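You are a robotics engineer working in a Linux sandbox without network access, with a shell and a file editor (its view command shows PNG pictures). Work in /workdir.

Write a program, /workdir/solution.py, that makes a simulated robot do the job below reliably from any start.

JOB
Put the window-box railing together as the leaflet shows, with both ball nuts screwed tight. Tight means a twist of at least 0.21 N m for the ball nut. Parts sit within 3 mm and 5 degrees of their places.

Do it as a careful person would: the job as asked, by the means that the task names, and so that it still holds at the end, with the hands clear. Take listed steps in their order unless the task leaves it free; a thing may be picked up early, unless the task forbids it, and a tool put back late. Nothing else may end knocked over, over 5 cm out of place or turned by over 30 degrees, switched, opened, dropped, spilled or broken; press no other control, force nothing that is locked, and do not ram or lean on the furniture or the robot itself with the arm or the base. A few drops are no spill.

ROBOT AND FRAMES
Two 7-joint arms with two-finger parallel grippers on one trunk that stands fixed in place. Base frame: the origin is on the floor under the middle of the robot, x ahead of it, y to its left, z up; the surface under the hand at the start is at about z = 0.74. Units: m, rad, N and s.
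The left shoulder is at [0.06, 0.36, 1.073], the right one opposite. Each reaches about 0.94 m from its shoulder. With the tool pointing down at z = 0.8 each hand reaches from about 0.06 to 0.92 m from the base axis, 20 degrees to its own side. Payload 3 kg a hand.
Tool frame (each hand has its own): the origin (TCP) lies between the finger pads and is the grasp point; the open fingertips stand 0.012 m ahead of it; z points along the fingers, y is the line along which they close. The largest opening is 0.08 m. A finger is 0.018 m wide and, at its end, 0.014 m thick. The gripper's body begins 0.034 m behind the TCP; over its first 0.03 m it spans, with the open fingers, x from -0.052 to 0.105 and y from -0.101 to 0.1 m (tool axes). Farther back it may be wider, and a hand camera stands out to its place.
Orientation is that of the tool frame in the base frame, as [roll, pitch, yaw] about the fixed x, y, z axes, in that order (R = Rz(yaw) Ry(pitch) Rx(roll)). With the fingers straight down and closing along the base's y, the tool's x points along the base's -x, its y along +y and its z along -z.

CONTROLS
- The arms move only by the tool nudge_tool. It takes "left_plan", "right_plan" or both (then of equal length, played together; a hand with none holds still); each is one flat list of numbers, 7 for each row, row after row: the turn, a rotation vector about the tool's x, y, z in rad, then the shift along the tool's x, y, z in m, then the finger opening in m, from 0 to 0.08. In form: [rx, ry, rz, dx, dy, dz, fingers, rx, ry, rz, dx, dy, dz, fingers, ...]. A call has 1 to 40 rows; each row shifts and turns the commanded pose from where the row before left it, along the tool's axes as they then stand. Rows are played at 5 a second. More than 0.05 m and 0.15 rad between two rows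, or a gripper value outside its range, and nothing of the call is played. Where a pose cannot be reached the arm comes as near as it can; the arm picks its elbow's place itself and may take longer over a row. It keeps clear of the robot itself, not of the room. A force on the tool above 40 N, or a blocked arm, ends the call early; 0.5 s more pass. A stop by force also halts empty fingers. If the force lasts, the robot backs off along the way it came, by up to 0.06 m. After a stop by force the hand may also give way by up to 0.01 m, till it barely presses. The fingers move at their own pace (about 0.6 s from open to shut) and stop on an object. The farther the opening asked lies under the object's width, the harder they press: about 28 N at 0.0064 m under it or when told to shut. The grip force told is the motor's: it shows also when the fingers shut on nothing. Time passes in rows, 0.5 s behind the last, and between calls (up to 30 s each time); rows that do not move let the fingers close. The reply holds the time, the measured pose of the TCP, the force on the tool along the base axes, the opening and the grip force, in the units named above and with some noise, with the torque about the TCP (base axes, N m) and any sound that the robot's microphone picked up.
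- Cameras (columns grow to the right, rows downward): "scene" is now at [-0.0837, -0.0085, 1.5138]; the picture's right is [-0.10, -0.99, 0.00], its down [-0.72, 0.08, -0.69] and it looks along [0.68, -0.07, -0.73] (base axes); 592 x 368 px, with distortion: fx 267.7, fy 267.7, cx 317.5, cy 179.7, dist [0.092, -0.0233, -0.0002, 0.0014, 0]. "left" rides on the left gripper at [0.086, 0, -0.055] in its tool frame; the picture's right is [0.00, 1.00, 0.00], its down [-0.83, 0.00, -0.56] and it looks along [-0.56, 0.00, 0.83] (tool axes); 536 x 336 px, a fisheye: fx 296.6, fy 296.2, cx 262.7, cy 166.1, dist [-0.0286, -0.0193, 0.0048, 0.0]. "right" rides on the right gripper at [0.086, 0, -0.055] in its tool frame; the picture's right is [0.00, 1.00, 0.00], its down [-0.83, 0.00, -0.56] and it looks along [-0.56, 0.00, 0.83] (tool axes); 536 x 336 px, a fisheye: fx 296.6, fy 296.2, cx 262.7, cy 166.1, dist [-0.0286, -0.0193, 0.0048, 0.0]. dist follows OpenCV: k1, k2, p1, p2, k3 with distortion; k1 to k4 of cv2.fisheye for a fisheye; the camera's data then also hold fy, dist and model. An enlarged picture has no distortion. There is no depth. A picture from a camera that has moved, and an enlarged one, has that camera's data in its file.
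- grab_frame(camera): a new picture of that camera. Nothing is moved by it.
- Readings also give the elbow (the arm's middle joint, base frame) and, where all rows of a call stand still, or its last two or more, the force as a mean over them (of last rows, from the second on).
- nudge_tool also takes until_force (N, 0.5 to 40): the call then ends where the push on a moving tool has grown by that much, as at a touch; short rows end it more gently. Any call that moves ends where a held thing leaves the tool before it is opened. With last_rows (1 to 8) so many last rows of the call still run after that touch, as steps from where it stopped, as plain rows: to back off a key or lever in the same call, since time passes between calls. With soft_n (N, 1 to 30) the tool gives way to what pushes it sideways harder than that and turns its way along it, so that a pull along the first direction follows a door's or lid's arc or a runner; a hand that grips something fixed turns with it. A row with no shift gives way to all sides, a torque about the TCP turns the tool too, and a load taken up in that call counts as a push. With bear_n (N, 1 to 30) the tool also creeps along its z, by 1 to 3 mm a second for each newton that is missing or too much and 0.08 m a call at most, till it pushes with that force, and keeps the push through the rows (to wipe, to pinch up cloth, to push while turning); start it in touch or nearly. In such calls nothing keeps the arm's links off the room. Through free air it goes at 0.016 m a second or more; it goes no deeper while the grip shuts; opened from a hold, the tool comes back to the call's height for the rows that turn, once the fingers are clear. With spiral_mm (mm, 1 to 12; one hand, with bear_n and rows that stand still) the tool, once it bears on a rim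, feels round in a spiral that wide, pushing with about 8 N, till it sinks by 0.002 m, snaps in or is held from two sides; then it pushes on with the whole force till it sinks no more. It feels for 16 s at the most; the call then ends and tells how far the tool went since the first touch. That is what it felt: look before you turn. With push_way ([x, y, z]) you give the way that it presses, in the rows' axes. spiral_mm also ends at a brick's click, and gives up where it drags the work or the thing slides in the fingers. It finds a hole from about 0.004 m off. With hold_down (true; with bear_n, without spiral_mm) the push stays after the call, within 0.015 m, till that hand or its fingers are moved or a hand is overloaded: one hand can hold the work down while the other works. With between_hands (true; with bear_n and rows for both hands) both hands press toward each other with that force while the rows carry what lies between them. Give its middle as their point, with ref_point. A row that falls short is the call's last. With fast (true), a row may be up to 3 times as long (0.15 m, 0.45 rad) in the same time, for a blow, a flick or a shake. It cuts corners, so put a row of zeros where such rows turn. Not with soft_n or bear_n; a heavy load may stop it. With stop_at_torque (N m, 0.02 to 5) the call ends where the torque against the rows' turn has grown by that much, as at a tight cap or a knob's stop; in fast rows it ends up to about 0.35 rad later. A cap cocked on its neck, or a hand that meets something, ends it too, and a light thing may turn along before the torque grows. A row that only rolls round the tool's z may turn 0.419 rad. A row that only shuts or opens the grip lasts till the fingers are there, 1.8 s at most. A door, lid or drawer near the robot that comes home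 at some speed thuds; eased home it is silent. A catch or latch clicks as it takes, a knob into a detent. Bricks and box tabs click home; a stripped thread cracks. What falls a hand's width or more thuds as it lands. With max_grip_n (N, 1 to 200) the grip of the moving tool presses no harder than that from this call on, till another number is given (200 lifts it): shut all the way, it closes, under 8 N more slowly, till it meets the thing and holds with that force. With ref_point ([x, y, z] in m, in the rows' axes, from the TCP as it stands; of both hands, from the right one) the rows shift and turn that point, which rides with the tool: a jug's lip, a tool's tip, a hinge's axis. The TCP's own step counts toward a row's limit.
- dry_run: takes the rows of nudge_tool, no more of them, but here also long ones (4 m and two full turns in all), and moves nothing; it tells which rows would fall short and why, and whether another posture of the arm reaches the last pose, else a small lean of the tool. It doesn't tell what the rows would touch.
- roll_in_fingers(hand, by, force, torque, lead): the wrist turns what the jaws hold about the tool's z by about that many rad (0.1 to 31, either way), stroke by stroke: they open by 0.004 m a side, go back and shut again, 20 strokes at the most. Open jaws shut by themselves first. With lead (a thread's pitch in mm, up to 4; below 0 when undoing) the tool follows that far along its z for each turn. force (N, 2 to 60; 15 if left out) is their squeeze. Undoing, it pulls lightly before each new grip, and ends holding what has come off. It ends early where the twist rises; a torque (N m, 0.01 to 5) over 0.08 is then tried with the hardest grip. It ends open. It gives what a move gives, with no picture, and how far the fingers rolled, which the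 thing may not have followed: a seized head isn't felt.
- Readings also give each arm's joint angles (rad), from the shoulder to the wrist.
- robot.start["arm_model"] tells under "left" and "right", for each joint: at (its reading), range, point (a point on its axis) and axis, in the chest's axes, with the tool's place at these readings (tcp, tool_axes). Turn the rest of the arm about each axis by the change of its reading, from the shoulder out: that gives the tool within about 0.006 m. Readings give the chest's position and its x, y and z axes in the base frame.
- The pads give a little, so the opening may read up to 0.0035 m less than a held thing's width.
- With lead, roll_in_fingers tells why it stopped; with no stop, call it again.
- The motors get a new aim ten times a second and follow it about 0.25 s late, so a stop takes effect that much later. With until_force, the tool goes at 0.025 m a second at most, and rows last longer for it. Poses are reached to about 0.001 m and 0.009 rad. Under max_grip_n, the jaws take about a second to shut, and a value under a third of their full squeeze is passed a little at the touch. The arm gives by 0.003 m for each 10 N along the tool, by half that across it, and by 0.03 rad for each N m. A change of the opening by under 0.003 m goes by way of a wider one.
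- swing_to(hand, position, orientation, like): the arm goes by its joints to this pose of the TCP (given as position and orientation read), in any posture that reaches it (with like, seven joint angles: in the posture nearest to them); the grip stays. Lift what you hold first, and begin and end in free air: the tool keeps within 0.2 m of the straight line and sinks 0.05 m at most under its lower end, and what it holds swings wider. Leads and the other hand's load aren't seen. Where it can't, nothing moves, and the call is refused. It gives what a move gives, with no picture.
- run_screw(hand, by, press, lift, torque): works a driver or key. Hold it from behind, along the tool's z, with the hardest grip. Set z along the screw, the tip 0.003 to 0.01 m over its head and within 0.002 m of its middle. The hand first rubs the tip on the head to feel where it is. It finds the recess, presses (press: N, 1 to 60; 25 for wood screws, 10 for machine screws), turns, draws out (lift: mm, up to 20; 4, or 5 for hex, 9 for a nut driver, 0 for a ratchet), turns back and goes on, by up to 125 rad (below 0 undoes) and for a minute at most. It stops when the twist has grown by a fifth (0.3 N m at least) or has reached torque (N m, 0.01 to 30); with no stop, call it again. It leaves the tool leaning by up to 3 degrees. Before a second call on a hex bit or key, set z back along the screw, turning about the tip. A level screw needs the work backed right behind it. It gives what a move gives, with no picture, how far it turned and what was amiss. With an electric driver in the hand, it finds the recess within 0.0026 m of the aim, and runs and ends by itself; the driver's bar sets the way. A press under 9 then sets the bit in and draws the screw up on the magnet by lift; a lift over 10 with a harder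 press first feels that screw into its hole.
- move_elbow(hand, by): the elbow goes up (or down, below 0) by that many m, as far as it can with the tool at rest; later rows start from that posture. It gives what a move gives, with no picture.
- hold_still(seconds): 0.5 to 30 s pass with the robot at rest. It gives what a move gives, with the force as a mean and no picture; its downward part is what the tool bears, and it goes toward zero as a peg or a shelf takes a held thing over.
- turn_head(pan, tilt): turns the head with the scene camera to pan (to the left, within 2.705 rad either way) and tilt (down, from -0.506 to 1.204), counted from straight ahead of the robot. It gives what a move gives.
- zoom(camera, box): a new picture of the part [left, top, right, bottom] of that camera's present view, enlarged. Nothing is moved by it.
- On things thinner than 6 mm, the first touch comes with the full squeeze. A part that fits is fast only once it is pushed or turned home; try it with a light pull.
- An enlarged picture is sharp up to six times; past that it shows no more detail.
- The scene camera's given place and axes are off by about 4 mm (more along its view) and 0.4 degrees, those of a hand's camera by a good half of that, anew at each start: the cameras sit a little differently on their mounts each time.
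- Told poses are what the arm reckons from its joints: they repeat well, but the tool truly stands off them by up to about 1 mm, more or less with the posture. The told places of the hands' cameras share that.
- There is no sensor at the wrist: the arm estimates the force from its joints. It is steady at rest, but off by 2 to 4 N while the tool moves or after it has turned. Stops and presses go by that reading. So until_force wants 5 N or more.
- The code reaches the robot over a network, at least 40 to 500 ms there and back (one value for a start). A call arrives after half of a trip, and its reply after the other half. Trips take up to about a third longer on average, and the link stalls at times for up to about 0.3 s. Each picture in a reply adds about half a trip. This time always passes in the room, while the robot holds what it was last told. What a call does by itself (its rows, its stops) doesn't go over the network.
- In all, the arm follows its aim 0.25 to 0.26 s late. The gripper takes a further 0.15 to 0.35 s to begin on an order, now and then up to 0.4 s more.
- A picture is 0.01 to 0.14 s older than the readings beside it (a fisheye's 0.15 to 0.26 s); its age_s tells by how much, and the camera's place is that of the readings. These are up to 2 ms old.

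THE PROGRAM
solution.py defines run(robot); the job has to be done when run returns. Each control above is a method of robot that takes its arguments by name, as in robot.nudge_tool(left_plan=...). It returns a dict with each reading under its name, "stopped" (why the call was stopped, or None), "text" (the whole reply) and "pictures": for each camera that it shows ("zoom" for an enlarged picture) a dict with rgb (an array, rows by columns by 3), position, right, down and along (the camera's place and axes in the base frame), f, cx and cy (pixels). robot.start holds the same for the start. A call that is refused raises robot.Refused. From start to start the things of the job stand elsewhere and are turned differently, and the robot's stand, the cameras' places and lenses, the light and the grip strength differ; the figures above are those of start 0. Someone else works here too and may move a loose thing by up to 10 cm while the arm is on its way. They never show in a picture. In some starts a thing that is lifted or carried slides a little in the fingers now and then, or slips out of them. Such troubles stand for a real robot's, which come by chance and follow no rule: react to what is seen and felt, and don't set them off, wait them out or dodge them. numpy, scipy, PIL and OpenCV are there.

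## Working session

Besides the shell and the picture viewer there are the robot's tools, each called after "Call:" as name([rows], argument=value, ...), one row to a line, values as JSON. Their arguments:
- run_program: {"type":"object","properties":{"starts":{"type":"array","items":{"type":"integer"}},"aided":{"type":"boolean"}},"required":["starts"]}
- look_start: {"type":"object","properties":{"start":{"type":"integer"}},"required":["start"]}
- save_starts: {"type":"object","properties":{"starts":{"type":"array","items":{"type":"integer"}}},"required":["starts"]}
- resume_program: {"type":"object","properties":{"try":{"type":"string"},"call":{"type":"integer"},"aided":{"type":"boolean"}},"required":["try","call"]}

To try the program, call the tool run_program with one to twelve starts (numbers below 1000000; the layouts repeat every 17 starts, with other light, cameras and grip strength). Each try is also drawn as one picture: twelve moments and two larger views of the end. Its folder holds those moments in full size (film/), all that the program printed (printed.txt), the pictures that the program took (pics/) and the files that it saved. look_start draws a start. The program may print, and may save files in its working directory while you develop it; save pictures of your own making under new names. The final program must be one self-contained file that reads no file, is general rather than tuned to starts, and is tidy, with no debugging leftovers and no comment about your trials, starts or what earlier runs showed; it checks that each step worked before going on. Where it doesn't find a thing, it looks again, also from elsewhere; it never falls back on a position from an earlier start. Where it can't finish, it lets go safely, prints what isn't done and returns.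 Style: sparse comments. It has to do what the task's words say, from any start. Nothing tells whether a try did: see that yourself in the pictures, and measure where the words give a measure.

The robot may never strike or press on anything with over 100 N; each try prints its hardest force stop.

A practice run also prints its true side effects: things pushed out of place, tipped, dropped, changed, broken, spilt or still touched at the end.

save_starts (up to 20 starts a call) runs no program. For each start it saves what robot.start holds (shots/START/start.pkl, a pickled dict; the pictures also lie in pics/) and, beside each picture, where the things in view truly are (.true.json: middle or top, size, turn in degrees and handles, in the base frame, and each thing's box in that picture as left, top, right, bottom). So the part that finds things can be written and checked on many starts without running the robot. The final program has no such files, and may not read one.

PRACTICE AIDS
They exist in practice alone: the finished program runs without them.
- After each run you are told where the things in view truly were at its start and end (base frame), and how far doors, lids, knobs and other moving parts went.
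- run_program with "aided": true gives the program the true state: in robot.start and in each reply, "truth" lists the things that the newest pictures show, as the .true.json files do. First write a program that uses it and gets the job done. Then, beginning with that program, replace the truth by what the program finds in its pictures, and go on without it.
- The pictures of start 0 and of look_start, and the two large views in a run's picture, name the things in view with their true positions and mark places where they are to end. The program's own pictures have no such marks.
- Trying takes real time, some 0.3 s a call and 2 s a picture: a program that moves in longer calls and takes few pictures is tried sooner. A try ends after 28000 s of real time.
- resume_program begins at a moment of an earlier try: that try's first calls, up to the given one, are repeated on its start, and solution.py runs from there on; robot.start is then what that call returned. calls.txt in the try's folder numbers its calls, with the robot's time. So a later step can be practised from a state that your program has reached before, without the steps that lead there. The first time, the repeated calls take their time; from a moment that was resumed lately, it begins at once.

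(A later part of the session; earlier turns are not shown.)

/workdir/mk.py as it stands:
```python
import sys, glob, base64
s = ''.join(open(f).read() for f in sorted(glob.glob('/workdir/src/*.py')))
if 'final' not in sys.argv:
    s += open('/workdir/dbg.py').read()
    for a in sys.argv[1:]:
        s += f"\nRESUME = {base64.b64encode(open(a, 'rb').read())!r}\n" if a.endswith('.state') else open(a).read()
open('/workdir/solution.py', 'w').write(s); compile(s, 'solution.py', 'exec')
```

Call:
run_program(starts=[0,4,5,9,12,14,15,16], aided=true)

```text
start 0: the program ran to its end; ended at 1561 s after 700 calls; force stops 0; side effects: none; picture: runs/022_start0/film.png
truly, at the start (base frame, m): picket middle [0.691, 0.351, 0.848], turned -89.0 degrees; small collar middle [0.803, -0.055, 0.748], turned -117.0 degrees; finial middle [0.673, -0.283, 0.768], turned 143.0 degrees; picket middle [0.743, 0.352, 0.848], turned -89.0 degrees; small collar middle [0.552, -0.198, 0.748], turned 176.0 degrees; finial middle [0.858, 0.002, 0.768], turned -149.0 degrees; picket middle [0.795, 0.352, 0.848], turned -89.0 degrees; small collar middle [0.496, -0.012, 0.748], turned 139.0 degrees; finial middle [0.603, -0.172, 0.768], turned -173.0 degrees; picket middle [0.847, 0.353, 0.848], turned -89.0 degrees; small collar middle [0.727, -0.262, 0.748], turned -31.0 degrees; finial middle [0.591, -0.257, 0.768], turned 1.0 degrees; picket middle [0.899, 0.353, 0.848], turned -89.0 degrees; small collar middle [0.824, 0.086, 0.748], turned 23.0 degrees; finial middle [0.759, -0.323, 0.768], turned 113.0 degrees; top rail middle [0.552, 0.04, 0.747], turned -88.0 degrees
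truly, at the end (base frame, m): picket middle [0.688, -0.007, 0.851], turned -90.0 degrees; small collar middle [0.689, 0.104, 0.794], turned -90.0 degrees; finial middle [0.688, 0.048, 0.958], turned -90.0 degrees; picket middle [0.689, 0.049, 0.851], turned 0.0 degrees; small collar middle [0.689, 0.049, 0.794], turned 180.0 degrees; finial middle [0.688, -0.064, 0.958], turned -180.0 degrees; picket middle [0.688, -0.063, 0.851], turned -90.0 degrees; small collar middle [0.688, -0.007, 0.794], turned 90.0 degrees; finial middle [0.69, 0.16, 0.958], turned 90.0 degrees; picket middle [0.689, 0.105, 0.851], turned -90.0 degrees; small collar middle [0.689, 0.16, 0.794], turned -1.0 degrees; finial middle [0.69, 0.105, 0.958], turned 0.0 degrees; picket middle [0.69, 0.16, 0.851], turned -90.0 degrees; small collar middle [0.688, -0.063, 0.794], turned 0.0 degrees; finial middle [0.688, -0.007, 0.958], turned 180.0 degrees; top rail middle [0.689, 0.048, 0.923], turned -91.0 degrees
Not done: a ball nut may not sit right
#73:the grasp missed a post collar; #666:the place for a finial cannot be made out; calls 700 pictures 115 sim 1560.9 real 1796 cpu 89

start 4: the program ran to its end; ended at 516 s after 301 calls; force stops 0; side effects: none; picture: runs/022_start4/film.png
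truly, at the start (base frame, m): picket middle [0.5, 0.368, 0.848], turned -61.0 degrees; small collar middle [0.441, -0.194, 0.748], turned 179.0 degrees; finial middle [0.798, -0.338, 0.768], turned 144.0 degrees; picket middle [0.546, 0.393, 0.848], turned -61.0 degrees; small collar middle [0.472, -0.132, 0.748], turned -123.0 degrees; finial middle [0.538, -0.135, 0.768], turned 46.0 degrees; picket middle [0.591, 0.418, 0.848], turned -61.0 degrees; small collar middle [0.598, -0.16, 0.748], turned 31.0 degrees; finial middle [0.685, -0.411, 0.768], turned 20.0 degrees; picket middle [0.637, 0.443, 0.848], turned -61.0 degrees; small collar middle [0.551, -0.452, 0.748], turned 72.0 degrees; finial middle [0.791, -0.179, 0.768], turned -148.0 degrees; picket middle [0.683, 0.468, 0.848], turned -61.0 degrees; small collar middle [0.478, -0.307, 0.748], turned -101.0 degrees; finial middle [0.539, 0.075, 0.768], turned -19.0 degrees; top rail middle [0.495, 0.1, 0.747], turned -90.0 degrees
truly, at the end (base frame, m): picket middle [0.714, 0.217, 0.774], turned 71.0 degrees; small collar middle [0.441, -0.194, 0.748], turned 179.0 degrees; finial middle [0.798, -0.338, 0.768], turned 144.0 degrees; picket middle [0.64, 0.156, 0.851], turned -90.0 degrees; small collar middle [0.472, -0.132, 0.748], turned -123.0 degrees; finial middle [0.538, -0.135, 0.768], turned 46.0 degrees; picket middle [0.64, 0.1, 0.851], turned -90.0 degrees; small collar middle [0.598, -0.16, 0.748], turned 31.0 degrees; finial middle [0.685, -0.411, 0.768], turned 20.0 degrees; picket middle [0.639, 0.043, 0.851], turned -90.0 degrees; small collar middle [0.551, -0.452, 0.748], turned 72.0 degrees; finial middle [0.569, 0.194, 0.768], turned 0.0 degrees; picket middle [0.64, -0.012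, 0.851], turned -90.0 degrees; small collar middle [0.478, -0.307, 0.748], turned -101.0 degrees; finial middle [0.539, 0.075, 0.768], turned -19.0 degrees; top rail middle [0.495, 0.1, 0.747], turned -90.0 degrees
-1]: raise SystemError('repeats')
                                                                            ^^^^^^^^^^^^^^^^^^^^^^^^^^^^
SystemError: repeats

#229:a picket is not where it was; #280:no picket can be reached; #288:no picket can be reached; #293:no picket can be reached; #301:no picket can be reached; calls 301 pictures 61 sim 509.9 real 547 cpu 76

start 5: the program ran to its end; ended at 1550 s after 782 calls; force stops 0; side effects: none; picture: runs/022_start5/film.png
truly, at the start (base frame, m): picket middle [0.508, 0.367, 0.848], turned -102.0 degrees; small collar middle [0.493, -0.04, 0.748], turned -131.0 degrees; finial middle [0.575, -0.371, 0.768], turned 178.0 degrees; picket middle [0.559, 0.356, 0.848], turned -102.0 degrees; small collar middle [0.789, -0.207, 0.748], turned 43.0 degrees; finial middle [0.81, -0.435, 0.768], turned 94.0 degrees; picket middle [0.61, 0.344, 0.848], turned -102.0 degrees; small collar middle [0.826, -0.083, 0.748], turned -172.0 degrees; finial middle [0.483, -0.184, 0.768], turned -166.0 degrees; picket middle [0.66, 0.333, 0.848], turned -102.0 degrees; small collar middle [0.49, -0.119, 0.748], turned 46.0 degrees; finial middle [0.565, -0.485, 0.768], turned 164.0 degrees; picket middle [0.711, 0.322, 0.848], turned -102.0 degrees; small collar middle [0.66, -0.435, 0.748], turned 105.0 degrees; finial middle [0.794, 0.012, 0.768], turned 93.0 degrees; top rail middle [0.545, 0.0, 0.747], turned -90.0 degrees
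truly, at the end (base frame, m): picket middle [0.689, -0.112, 0.851], turned -90.0 degrees; small collar middle [0.689, 0.055, 0.794], turned -90.0 degrees; finial middle [0.689, 0.055, 0.958], turned -90.0 degrees; picket middle [0.689, -0.056, 0.851], turned -90.0 degrees; small collar middle [0.689, 0.111, 0.794], turned -90.0 degrees; finial middle [0.688, -0.112, 0.958], turned 90.0 degrees; picket middle [0.69, 0.111, 0.851], turned 0.0 degrees; small collar middle [0.689, -0.056, 0.794], turned -90.0 degrees; finial middle [0.689, -0.057, 0.958], turned 180.0 degrees; picket middle [0.689, 0.0, 0.851], turned -90.0 degrees; small collar middle [0.689, 0.0, 0.794], turned 90.0 degrees; finial middle [0.69, -0.001, 0.958], turned -180.0 degrees; picket middle [0.689, 0.056, 0.851], turned -90.0 degrees; small collar middle [0.689, -0.112, 0.794], turned 180.0 degrees; finial middle [0.691, 0.111, 0.958], turned 180.0 degrees; top rail middle [0.69, 0.0, 0.923], turned -90.0 degrees
The railing is assembled.
#217:a picket slipped out of the fingers; #375:a picket collar slipped out of the fingers; #467:a rail does not go on; #521:a rail does not go on; #577:a rail does not go on; calls 782 pictures 109 sim 1549.5 real 2037 cpu 82

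start 9: the program ran to its end; ended at 1813 s after 965 calls; force stops 0; side effects: none; picture: runs/022_start9/film.png
truly, at the start (base frame, m): picket middle [0.511, 0.34, 0.848], turned -98.0 degrees; small collar middle [0.741, 0.038, 0.748], turned 35.0 degrees; finial middle [0.506, -0.315, 0.768], turned 20.0 degrees; picket middle [0.562, 0.333, 0.848], turned -98.0 degrees; small collar middle [0.698, -0.247, 0.748], turned -107.0 degrees; finial middle [0.648, -0.296, 0.768], turned 174.0 degrees; picket middle [0.614, 0.325, 0.848], turned -98.0 degrees; small collar middle [0.582, -0.401, 0.748], turned -1.0 degrees; finial middle [0.435, -0.002, 0.768], turned 85.0 degrees; picket middle [0.665, 0.317, 0.848], turned -98.0 degrees; small collar middle [0.457, -0.253, 0.748], turned -69.0 degrees; finial middle [0.748, -0.247, 0.768], turned 178.0 degrees; picket middle [0.717, 0.31, 0.848], turned -98.0 degrees; small collar middle [0.795, 0.042, 0.748], turned 54.0 degrees; finial middle [0.772, -0.442, 0.768], turned -63.0 degrees; top rail middle [0.498, -0.007, 0.747], turned 85.0 degrees
truly, at the end (base frame, m): picket middle [0.639, -0.058, 0.851], turned -90.0 degrees; small collar middle [0.638, -0.057, 0.794], turned -90.0 degrees; finial middle [0.64, -0.058, 0.958], turned 90.0 degrees; picket middle [0.638, -0.114, 0.851], turned -90.0 degrees; small collar middle [0.638, -0.114, 0.794], turned 89.0 degrees; finial middle [0.638, -0.002, 0.958], turned 179.0 degrees; picket middle [0.639, -0.002, 0.851], turned -91.0 degrees; small collar middle [0.639, 0.11, 0.794], turned -90.0 degrees; finial middle [0.639, 0.055, 0.958], turned -91.0 degrees; picket middle [0.639, 0.054, 0.851], turned -90.0 degrees; small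 collar middle [0.638, -0.002, 0.794], turned 0.0 degrees; finial middle [0.689, -0.108, 0.751], turned 78.0 degrees; picket middle [0.64, 0.11, 0.851], turned -90.0 degrees; small collar middle [0.639, 0.054, 0.794], turned 90.0 degrees; finial middle [0.638, -0.114, 0.958], turned -91.0 degrees; top rail middle [0.639, -0.001, 0.923], turned 90.0 degrees
-1]: raise SystemError('repeats')
                                                                            ^^^^^^^^^^^^^^^^^^^^^^^^^^^^
SystemError: repeats

#155:a finial slipped out of the fingers; #169:a picket collar slipped out of the fingers; #360:a picket collar slipped out of the fingers; carry:picket collar(fallen); #440:a picket collar is not where it was; carry:picket collar(fallen); #467:a picket collar is not where it was; carry:picket collar(fallen); carry:picket collar(fallen); carry:picket collar(fallen); #714:the place for a ball nut cannot be made out; #736:a ball nut slipped out of the fingers; #854:a finial slipped out of the fingers; #913:no finial can be reached; #931:no finial can be reached; #948:no finial can be reached; #965:no finial can be reached; calls 965 pictures 203 sim 1810.4 real 2337 cpu 192

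start 12: the program ran to its end; ended at 1237 s after 660 calls; force stops 0; side effects: none; picture: runs/022_start12/film.png
truly, at the start (base frame, m): picket middle [0.67, 0.296, 0.848], turned -110.0 degrees; small collar middle [0.485, -0.064, 0.748], turned 11.0 degrees; finial middle [0.82, -0.256, 0.768], turned 62.0 degrees; picket middle [0.719, 0.279, 0.848], turned -110.0 degrees; small collar middle [0.862, -0.402, 0.748], turned 58.0 degrees; finial middle [0.542, -0.53, 0.768], turned 87.0 degrees; picket middle [0.768, 0.261, 0.848], turned -110.0 degrees; small collar middle [0.758, -0.49, 0.748], turned 86.0 degrees; finial middle [0.58, -0.268, 0.768], turned -115.0 degrees; picket middle [0.817, 0.243, 0.848], turned -110.0 degrees; small collar middle [0.792, -0.052, 0.748], turned -92.0 degrees; finial middle [0.533, -0.274, 0.768], turned 52.0 degrees; picket middle [0.865, 0.225, 0.848], turned -110.0 degrees; small collar middle [0.86, 0.006, 0.748], turned 48.0 degrees; finial middle [0.641, -0.309, 0.768], turned -78.0 degrees; top rail middle [0.547, -0.042, 0.747], turned -91.0 degrees
truly, at the end (base frame, m): picket middle [0.69, -0.106, 0.851], turned -90.0 degrees; small collar middle [-0.083, -0.186, 0.054], turned -96.0 degrees; finial middle [0.546, 0.22, 0.768], turned 60.0 degrees; picket middle [0.69, -0.162, 0.851], turned 90.0 degrees; small collar middle [0.69, -0.106, 0.794], turned 90.0 degrees; finial middle [0.542, -0.53, 0.768], turned 87.0 degrees; picket middle [0.69, -0.05, 0.851], turned -90.0 degrees; small collar middle [0.69, 0.006, 0.794], turned 180.0 degrees; finial middle [0.58, -0.268, 0.768], turned -115.0 degrees; picket middle [0.69, 0.006, 0.851], turned -90.0 degrees; small collar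 middle [0.69, -0.162, 0.794], turned -90.0 degrees; finial middle [0.533, -0.274, 0.768], turned 52.0 degrees; picket middle [0.69, 0.062, 0.851], turned -90.0 degrees; small collar middle [0.691, -0.05, 0.794], turned 0.0 degrees; finial middle [0.641, -0.309, 0.768], turned -78.0 degrees; top rail middle [0.547, -0.042, 0.747], turned -91.0 degrees
-1]: raise SystemError('repeats')
                                                                            ^^^^^^^^^^^^^^^^^^^^^^^^^^^^
SystemError: repeats

#170:a picket collar slipped out of the fingers; #318:a picket collar slipped out of the fingers; #456:a picket collar is not to be found; #526:a picket collar is not to be found; #591:a picket collar is not to be found; #660:a picket collar is not to be found; calls 660 pictures 149 sim 1235.0 real 1326 cpu 144

start 14: the program ran to its end; ended at 645 s after 386 calls; force stops 0; side effects: none; picture: runs/022_start14/film.png
truly, at the start (base frame, m): picket middle [0.449, 0.34, 0.848], turned -96.0 degrees; small collar middle [0.39, -0.213, 0.748], turned -84.0 degrees; finial middle [0.44, -0.244, 0.768], turned 153.0 degrees; picket middle [0.501, 0.334, 0.848], turned -96.0 degrees; small collar middle [0.698, -0.051, 0.748], turned -153.0 degrees; finial middle [0.617, -0.315, 0.768], turned -162.0 degrees; picket middle [0.552, 0.329, 0.848], turned -96.0 degrees; small collar middle [0.408, -0.029, 0.748], turned 57.0 degrees; finial middle [0.452, -0.147, 0.768], turned 14.0 degrees; picket middle [0.604, 0.323, 0.848], turned -96.0 degrees; small collar middle [0.508, -0.234, 0.748], turned 126.0 degrees; finial middle [0.653, -0.435, 0.768], turned -142.0 degrees; picket middle [0.656, 0.317, 0.848], turned -96.0 degrees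; small collar middle [0.433, 0.033, 0.748], turned -141.0 degrees; finial middle [0.68, 0.027, 0.768], turned 177.0 degrees; top rail middle [0.498, 0.019, 0.747], turned 90.0 degrees
truly, at the end (base frame, m): picket middle [0.591, -0.113, 0.852], turned -90.0 degrees; small collar middle [0.59, 0.055, 0.794], turned 0.0 degrees; finial middle [0.44, -0.244, 0.768], turned 153.0 degrees; picket middle [0.591, -0.057, 0.852], turned -90.0 degrees; small collar middle [0.59, 0.0, 0.794], turned 90.0 degrees; finial middle [0.617, -0.315, 0.768], turned -162.0 degrees; picket middle [0.59, 0.0, 0.851], turned -90.0 degrees; small collar middle [0.59, -0.057, 0.794], turned 0.0 degrees; finial middle [0.452, -0.147, 0.768], turned 14.0 degrees; picket middle [0.588, 0.056, 0.852], turned -90.0 degrees; small collar middle [0.508, -0.234, 0.748], turned 126.0 degrees; finial middle [0.653, -0.435, 0.768], turned -142.0 degrees; picket middle [0.59, 0.112, 0.851], turned -90.0 degrees; small collar middle [0.59, -0.113, 0.794], turned -180.0 degrees; finial middle [0.395, 0.234, 0.768], turned -180.0 degrees; top rail middle [0.544, 0.514, 0.747], turned -180.0 degrees
Stopped: there is no free way for the arm
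Not done: 1 x picket collar not fitted; 1 x rail not fitted; 2 x ball nut not fitted; 5 x finial not fitted
#382:there is no free way for the arm; calls 386 pictures 58 sim 644.6 real 721 cpu 58

start 15: the program ran to its end; ended at 644 s after 370 calls; force stops 0; side effects: none; picture: runs/022_start15/film.png
truly, at the start (base frame, m): picket middle [0.587, 0.311, 0.848], turned -91.0 degrees; small collar middle [0.579, -0.421, 0.748], turned 86.0 degrees; finial middle [0.768, -0.257, 0.768], turned -69.0 degrees; picket middle [0.639, 0.31, 0.848], turned -91.0 degrees; small collar middle [0.629, -0.234, 0.748], turned -93.0 degrees; finial middle [0.582, -0.289, 0.768], turned 179.0 degrees; picket middle [0.691, 0.309, 0.848], turned -91.0 degrees; small collar middle [0.742, -0.362, 0.748], turned -19.0 degrees; finial middle [0.487, -0.213, 0.768], turned -153.0 degrees; picket middle [0.743, 0.309, 0.848], turned -91.0 degrees; small collar middle [0.865, -0.38, 0.748], turned -109.0 degrees; finial middle [0.833, -0.041, 0.768], turned -32.0 degrees; picket middle [0.795, 0.308, 0.848], turned -91.0 degrees; small collar middle [0.791, -0.176, 0.748], turned -162.0 degrees; finial middle [0.732, -0.446, 0.768], turned 118.0 degrees; top rail middle [0.534, 0.051, 0.747], turned -96.0 degrees
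truly, at the end (base frame, m): picket middle [0.689, 0.112, 0.851], turned 0.0 degrees; small collar middle [0.689, 0.0, 0.794], turned -90.0 degrees; finial middle [0.496, 0.201, 0.768], turned -180.0 degrees; picket middle [0.689, 0.056, 0.851], turned -90.0 degrees; small collar middle [0.629, -0.234, 0.748], turned -93.0 degrees; finial middle [0.582, -0.289, 0.768], turned 179.0 degrees; picket middle [0.689, 0.0, 0.852], turned -90.0 degrees; small collar middle [0.689, -0.057, 0.794], turned 0.0 degrees; finial middle [0.487, -0.213, 0.768], turned -153.0 degrees; picket middle [0.69, -0.057, 0.852], turned -90.0 degrees; small collar middle [0.865, -0.38, 0.748], turned -109.0 degrees; finial middle [0.621, 0.095, 0.768], turned 0.0 degrees; picket middle [0.69, -0.112, 0.851], turned -90.0 degrees; small collar middle [0.689, -0.112, 0.794], turned 90.0 degrees; finial middle [0.732, -0.446, 0.768], turned 118.0 degrees; top rail middle [0.534, 0.051, 0.747], turned -96.0 degrees
Stopped: there is no free way for the arm
Not done: 2 x picket collar not fitted; 1 x rail not fitted; 2 x ball nut not fitted; 5 x finial not fitted
#73:the grasp missed a post collar; #368:there is no free way for the arm; calls 370 pictures 56 sim 644.1 real 678 cpu 58

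start 16: the program ran to its end; ended at 2804 s after 1708 calls; force stops 0; side effects: ball nut on the floor; picture: runs/022_start16/film.png
truly, at the start (base frame, m): picket middle [0.464, 0.446, 0.848], turned -85.0 degrees; small collar middle [0.656, -0.323, 0.748], turned 152.0 degrees; finial middle [0.646, -0.381, 0.768], turned 8.0 degrees; picket middle [0.516, 0.451, 0.848], turned -85.0 degrees; small collar middle [0.48, 0.079, 0.748], turned 21.0 degrees; finial middle [0.385, -0.396, 0.768], turned 160.0 degrees; picket middle [0.568, 0.455, 0.848], turned -85.0 degrees; small collar middle [0.422, -0.156, 0.748], turned -35.0 degrees; finial middle [0.665, -0.206, 0.768], turned 95.0 degrees; picket middle [0.62, 0.46, 0.848], turned -85.0 degrees; small collar middle [0.474, -0.144, 0.748], turned -72.0 degrees; finial middle [0.728, 0.021, 0.768], turned -94.0 degrees; picket middle [0.671, 0.464, 0.848], turned -85.0 degrees; small collar middle [0.752, -0.083, 0.748], turned -141.0 degrees; finial middle [0.633, -0.159, 0.768], turned -150.0 degrees; top rail middle [0.424, 0.167, 0.747], turned -93.0 degrees
truly, at the end (base frame, m): picket middle [0.585, -0.017, 0.851], turned -91.0 degrees; small collar middle [0.588, 0.096, 0.794], turned -91.0 degrees; finial middle [0.646, -0.381, 0.768], turned 8.0 degrees; picket middle [0.589, 0.151, 0.851], turned -2.0 degrees; small collar middle [0.585, -0.016, 0.794], turned -1.0 degrees; finial middle [0.385, -0.396, 0.768], turned 160.0 degrees; picket middle [0.586, 0.039, 0.851], turned -91.0 degrees; small collar middle [0.589, 0.151, 0.794], turned 88.0 degrees; finial middle [0.665, -0.206, 0.768], turned 95.0 degrees; picket middle [0.59, 0.207, 0.851], turned -1.0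 degrees; small collar middle [0.59, 0.207, 0.794], turned 179.0 degrees; finial middle [0.52, 0.196, 0.768], turned 90.0 degrees; picket middle [0.588, 0.095, 0.851], turned -91.0 degrees; small collar middle [0.586, 0.04, 0.794], turned -91.0 degrees; finial middle [0.551, -0.224, 0.768], turned -180.0 degrees; top rail middle [0.587, 0.095, 0.923], turned -91.0 degrees
Stopped: a ball nut is not to be found
Not done: 2 x ball nut not fitted; 5 x finial not fitted
#172:a picket slipped out of the fingers; #226:a picket slipped out of the fingers; #451:a ball nut does not get tight; #526:a ball nut slipped out of the fingers; #603:a ball nut slipped out of the fingers; #673:a ball nut is not where it was; #740:a ball nut is not to be found; #806:a ball nut is not to be found; #881:a ball nut is not where it was; #951:a ball nut is not where it was; #1015:a ball nut is not to be found; #1085:a ball nut is not where it was; #1155:a ball nut is not where it was; #1219:a ball nut is not to be found; #1289:a ball nut is not where it was; #1300:a ball nut is not where it was; #1369:a ball nut is not where it was; #1433:a ball nut is not to be found; #1499:a ball nut is not to be found; #1573:a ball nut is not where it was; #1640:a ball nut is not to be found; #1707:a ball nut is not to be found; calls 1708 pictures 494 sim 2804.4 real 3749 cpu 444
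```

```bash
cd /workdir && wc -l src/*.py dbg.py mk.py && cat src/a_geom.py src/b_parts.py
```

```text
  136 src/a_geom.py
   89 src/b_parts.py
  333 src/c_view.py
  183 src/d_arm.py
  218 src/e_plan.py
  572 src/f_job.py
  111 dbg.py
    7 mk.py
 1649 total
"""Assembles the window-box railing: post collars, pickets, picket collars, top rail, ball nuts, finials."""
import itertools
from collections import namedtuple

import cv2
import numpy as np
from scipy.spatial import ConvexHull
from scipy.spatial.transform import Rotation

TABLE = 0.74
X, Y, Z = np.eye(3)
norm = np.linalg.norm


# ---------------------------------------------------------------- poses (4 x 4 matrices)

def frame(p=(0, 0, 0), rot=(0, 0, 0)):
    T = np.eye(4)
    T[:3, :3] = cv2.Rodrigues(np.array(rot, float))[0] if np.ndim(rot) == 1 else rot
    T[:3, 3] = p
    return T


def inv(T):
    return frame(-T[:3, :3].T @ T[:3, 3], T[:3, :3].T)


def apply(T, P):
    return np.asarray(P) @ T[:3, :3].T + T[:3, 3]


def rotvec(R):
    return Rotation.from_matrix(R[:3, :3]).as_rotvec()


def upright(x, y, yaw=0.0, z=TABLE):
    return frame((x, y, z), Z * yaw)


def shifted(T, d):
    return frame(d) @ T


def yaw_of(T):
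    return np.arctan2(T[1, 0], T[0, 0])


def wrap(a, period=2 * np.pi):
    return (a + period / 2) % period - period / 2


def between(A, B, t):
    return frame(A[:3, 3] + t * (B[:3, 3] - A[:3, 3]), A[:3, :3] @ frame(rot=t * rotvec(inv(A) @ B))[:3, :3])


# ---------------------------------------------------------------- shapes

def square(half, z, corner=0.0, at=(0, 0)):
    a, b = np.broadcast_to(half, 2)
    if corner:
        quarter = [(a, b - corner), (a - corner, b), (corner - a, b), (-a, b - corner)]
    else:
        quarter = [(a, b), (-a, b)]
    return [(at[0] + s * x, at[1] + s * y, z) for s in (1, -1) for x, y in quarter]


def circle(r, z, at=(0, 0), n=24):
    return [(at[0] + r * np.cos(t), at[1] + r * np.sin(t), z) for t in np.arange(n) * 2 * np.pi / n]


def turned(profile, at=(0, 0)):
    return sum((circle(r, z, at) for r, z in profile), [])


def bar(half, z0, z1, corner=0.0, at=(0, 0)):
    return square(half, z0, corner, at) + square(half, z1, corner, at)


class Shape:
    """Convex solids, whose outlines show in a picture, and closed lines on their faces."""

    def __init__(self, solids, marks=(), spacing=0.006):
        self.planes, ends, faces, dots, count = [], [], [], [], 0
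        for points in solids:
            hull = ConvexHull(points)
            for corners in hull.points[hull.simplices]:
                n = int(2 * norm(np.ptp(corners, axis=0)) / spacing) + 1
                i, j = np.triu_indices(n + 1)
                dots.append(np.c_[i, j - i, n - j] @ corners / n)
            self.planes.append(np.unique(hull.equations.round(7), axis=0))
            for i, neighbours in enumerate(hull.neighbors):
                for j in neighbours:
                    if j > i and hull.equations[i, :3] @ hull.equations[j, :3] < 0.99995:
                        ends.append(count + np.intersect1d(hull.simplices[i], hull.simplices[j]))
                        faces.append(hull.equations[[i, j]])
            count += len(points)
        for points in marks:
            for i in range(len(points)):
                ends.append([count + i, count + (i + 1) % len(points)])
                faces.append([[0, 0, 0, 1], [0, 0, 0, -1]])
            count += len(points)
        self.solids = [np.array(s) for s in solids]
        self.corners = np.vstack(list(solids) + list(marks))
        self.ends, self.faces = np.array(ends), np.array(faces)
        self.size = norm(np.ptp(self.corners, axis=0))
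        self.bounds = np.array([[self.corners.min(0), self.corners.max(0)]])
        dots = np.vstack([self.corners] + dots)
        self.dots = dots[np.unique((dots / (spacing, spacing, spacing / 3)).round(), axis=0, return_index=True)[1]]

    def holds(self, P):
        return np.any([(P @ planes[:, :3].T + planes[:, 3]).max(-1) <= 0 for planes in self.planes], axis=0)

    def hides(self, eye, P):
        hidden = np.zeros(len(P), bool)
        ray = P - eye
        reach = 1 - 3e-4 / norm(ray, axis=1)
        for planes in self.planes:
            outside = planes[:, :3] @ eye + planes[:, 3] + 5e-5
            rate = ray @ planes[:, :3].T + 1e-12
            t = -outside / rate
            enter, leave = np.where(rate < 0, t, 0).max(1), np.where(rate > 0, t, 9).min(1)
            hidden |= enter < np.minimum(leave, reach)
        return hidden

    def outline(self, eye, step):
        """Edge numbers, fractions along them and points of the lines that show from eye."""
        front = self.faces @ np.append(eye, 1) > 0
        edges = np.flatnonzero(front[:, 0] != front[:, 1])
        a, b = self.corners[self.ends[edges].T]
        along = np.cumsum(norm(b - a, axis=1))
        marks = np.arange(step / 2, along[-1], step)
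        k = np.searchsorted(along, marks)
        t = 1 - (along[k] - marks) / norm(b - a, axis=1)[k]
        P = a[k] + t[:, None] * (b - a)[k]
        shown = ~self.hides(eye, P)
        return edges[k][shown], t[shown], P[shown]


# ---------------------------------------------------------------- the kit, each part standing on z = 0

HOLES = [0.056 * k for k in range(-2, 3)]
POSTS = [-0.175, 0.175]
TUBE_TOP, POST_TOP, STUD_TOP, HOLE_FLOOR = 0.0455, 0.1755, 0.205, 0.009
PICKET_LENGTH, RAIL_HEIGHT = 0.205, 0.014
PICKET_TOP, RAIL_TOP = HOLE_FLOOR + PICKET_LENGTH, POST_TOP + RAIL_HEIGHT
SLOTS, SLOT_FLOOR = [0.052 * k for k in range(-2, 3)], 0.006


def collar_shape(half, wall, top, height, hole):
    return Shape([bar(half, 0, wall, 0.0014) + square(top, height, 0.0014)], [square(hole, height, 0.0004)])


def base_shape():
    solids = [[(x, y, z + 0.0255) for y in (-0.1995, 0.1995) for x, z, _ in square((0.0195, 0.02), 0, 0.0014)]]
    for y in POSTS:
        solids += [bar((0.06, 0.0198), 0, 0.0053, at=(0, y)),
                   bar(0.0125, TUBE_TOP, POST_TOP - 0.0025, 0.0012, (0, y)) + square(0.01, POST_TOP, 0.0006, (0, y)),
                   turned([(0.004, POST_TOP), (0.004, STUD_TOP - 0.001), (0.003, STUD_TOP)], (0, y))]
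    return Shape(solids, [square(0.0062, TUBE_TOP, at=(0, y)) for y in HOLES])


SHAPES = {
    'base': base_shape(),
    'rack': Shape([bar((0.1325, 0.0403), 0, 0.04)]),
    'leaflet': Shape([[(x, y, z) for y in (-0.21, 0.21) for x, z in ((0, 0), (0.155, 0.257), (0.16, 0))]], spacing=0.02),
    'picket': Shape([square(0.0045, 0, 0.0003) + bar(0.006, 0.003, PICKET_LENGTH - 0.007, 0.0003)
                     + square(0.0027, PICKET_LENGTH, 0.0002)]),
    'rail': Shape([bar((0.015, 0.195), 0, RAIL_HEIGHT - 0.001, 0.001) + square((0.014, 0.194), RAIL_HEIGHT, 0.0005)],
                  [square(0.0066, RAIL_HEIGHT, at=(0, y)) for y in HOLES]
                  + [circle(0.0046, RAIL_HEIGHT, (0, y)) for y in POSTS]),
    'post collar': collar_shape(0.0194, 0.0114, 0.0158, 0.0187, 0.013),
    'picket collar': collar_shape(0.013, 0.0102, 0.0095, 0.0168, 0.0065),
    'finial': Shape([bar(0.011, 0, 0.026, 0.0009) + square(0.0065, 0.03, 0.0009),
                     turned([(0.005, 0.031), (0.0102, 0.0358), (0.011, 0.0412), (0.0073, 0.05), (0.0023, 0.0555)])],
                    [square(0.011, 0.026, 0.0009)]),
    'ball nut': Shape([turned([(0.0118, 0), (0.0118, 0.008)]),
                       turned([(0.01, 0.009), (0.0159, 0.016), (0.0159, 0.0254), (0.0131, 0.0313), (0.0103, 0.0347),
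                               (0.005, 0.0372)])]),
}


# places: along the base; seat: height of the part's foot when home; entry: height at which it meets the work;
# depth: how far it is pushed on from above; hold: height of the pads on the part; turns: in how many ways it fits;
# rests: the tilts at which it may lie on the table; rights: a tilt from which it falls upright.
Kind = namedtuple('Kind', 'places seat entry depth hold width turns rests rights')
LYING, FLAT = (0, np.pi / 2), (0, np.pi / 2, np.pi)
KIT = {
    'post collar': Kind(POSTS, TUBE_TOP, STUD_TOP, 0.0425, 0.006, 0.0388, 4, FLAT, 0.6),
    'picket': Kind(HOLES, HOLE_FLOOR, TUBE_TOP, TUBE_TOP - HOLE_FLOOR, PICKET_LENGTH - 0.019, 0.012, 4, LYING[1:], 0),
    'picket collar': Kind(HOLES, TUBE_TOP, PICKET_TOP, 0.0425, 0.006, 0.026, 4, FLAT, 0.6),
    'rail': Kind([0.0], POST_TOP, PICKET_TOP, PICKET_TOP - POST_TOP, 0.0135, 0.03, 2, (0,), 0),
    'ball nut': Kind(POSTS, RAIL_TOP, STUD_TOP, 0.008, 0.02, 0.032, 8, (0, 1.35), 0.15),
    'finial': Kind(HOLES, RAIL_TOP, PICKET_TOP, PICKET_TOP - RAIL_TOP, 0.022, 0.022, 4, LYING, 0.17),
}


class Thing:
    def __init__(self, kind, pose):
        self.kind, self.shape, self.pose = kind, SHAPES[kind], pose

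    @property
    def corners(self):
        return apply(self.pose, self.shape.corners)

    @property
    def middle(self):
        return apply(self.pose, self.shape.bounds[0].mean(0))

    @property
    def tilt(self):
        return np.arccos(np.clip(self.pose[2, 2], -1, 1))

    @property
    def fallen(self):
        return self.tilt > 0.5

    def spun(self, angle):
        """The pose turned about the vertical through the middle."""
        return frame(self.middle, Z * angle) @ frame(-self.middle) @ self.pose


def resting(kind, tilt):
    """The pose of a part that is tilted about its x axis and lies centred on z = 0."""
    thing = Thing(kind, frame(rot=X * tilt))
    return shifted(thing.pose, -np.r_[thing.middle[:2], thing.corners[:, 2].min()])
```

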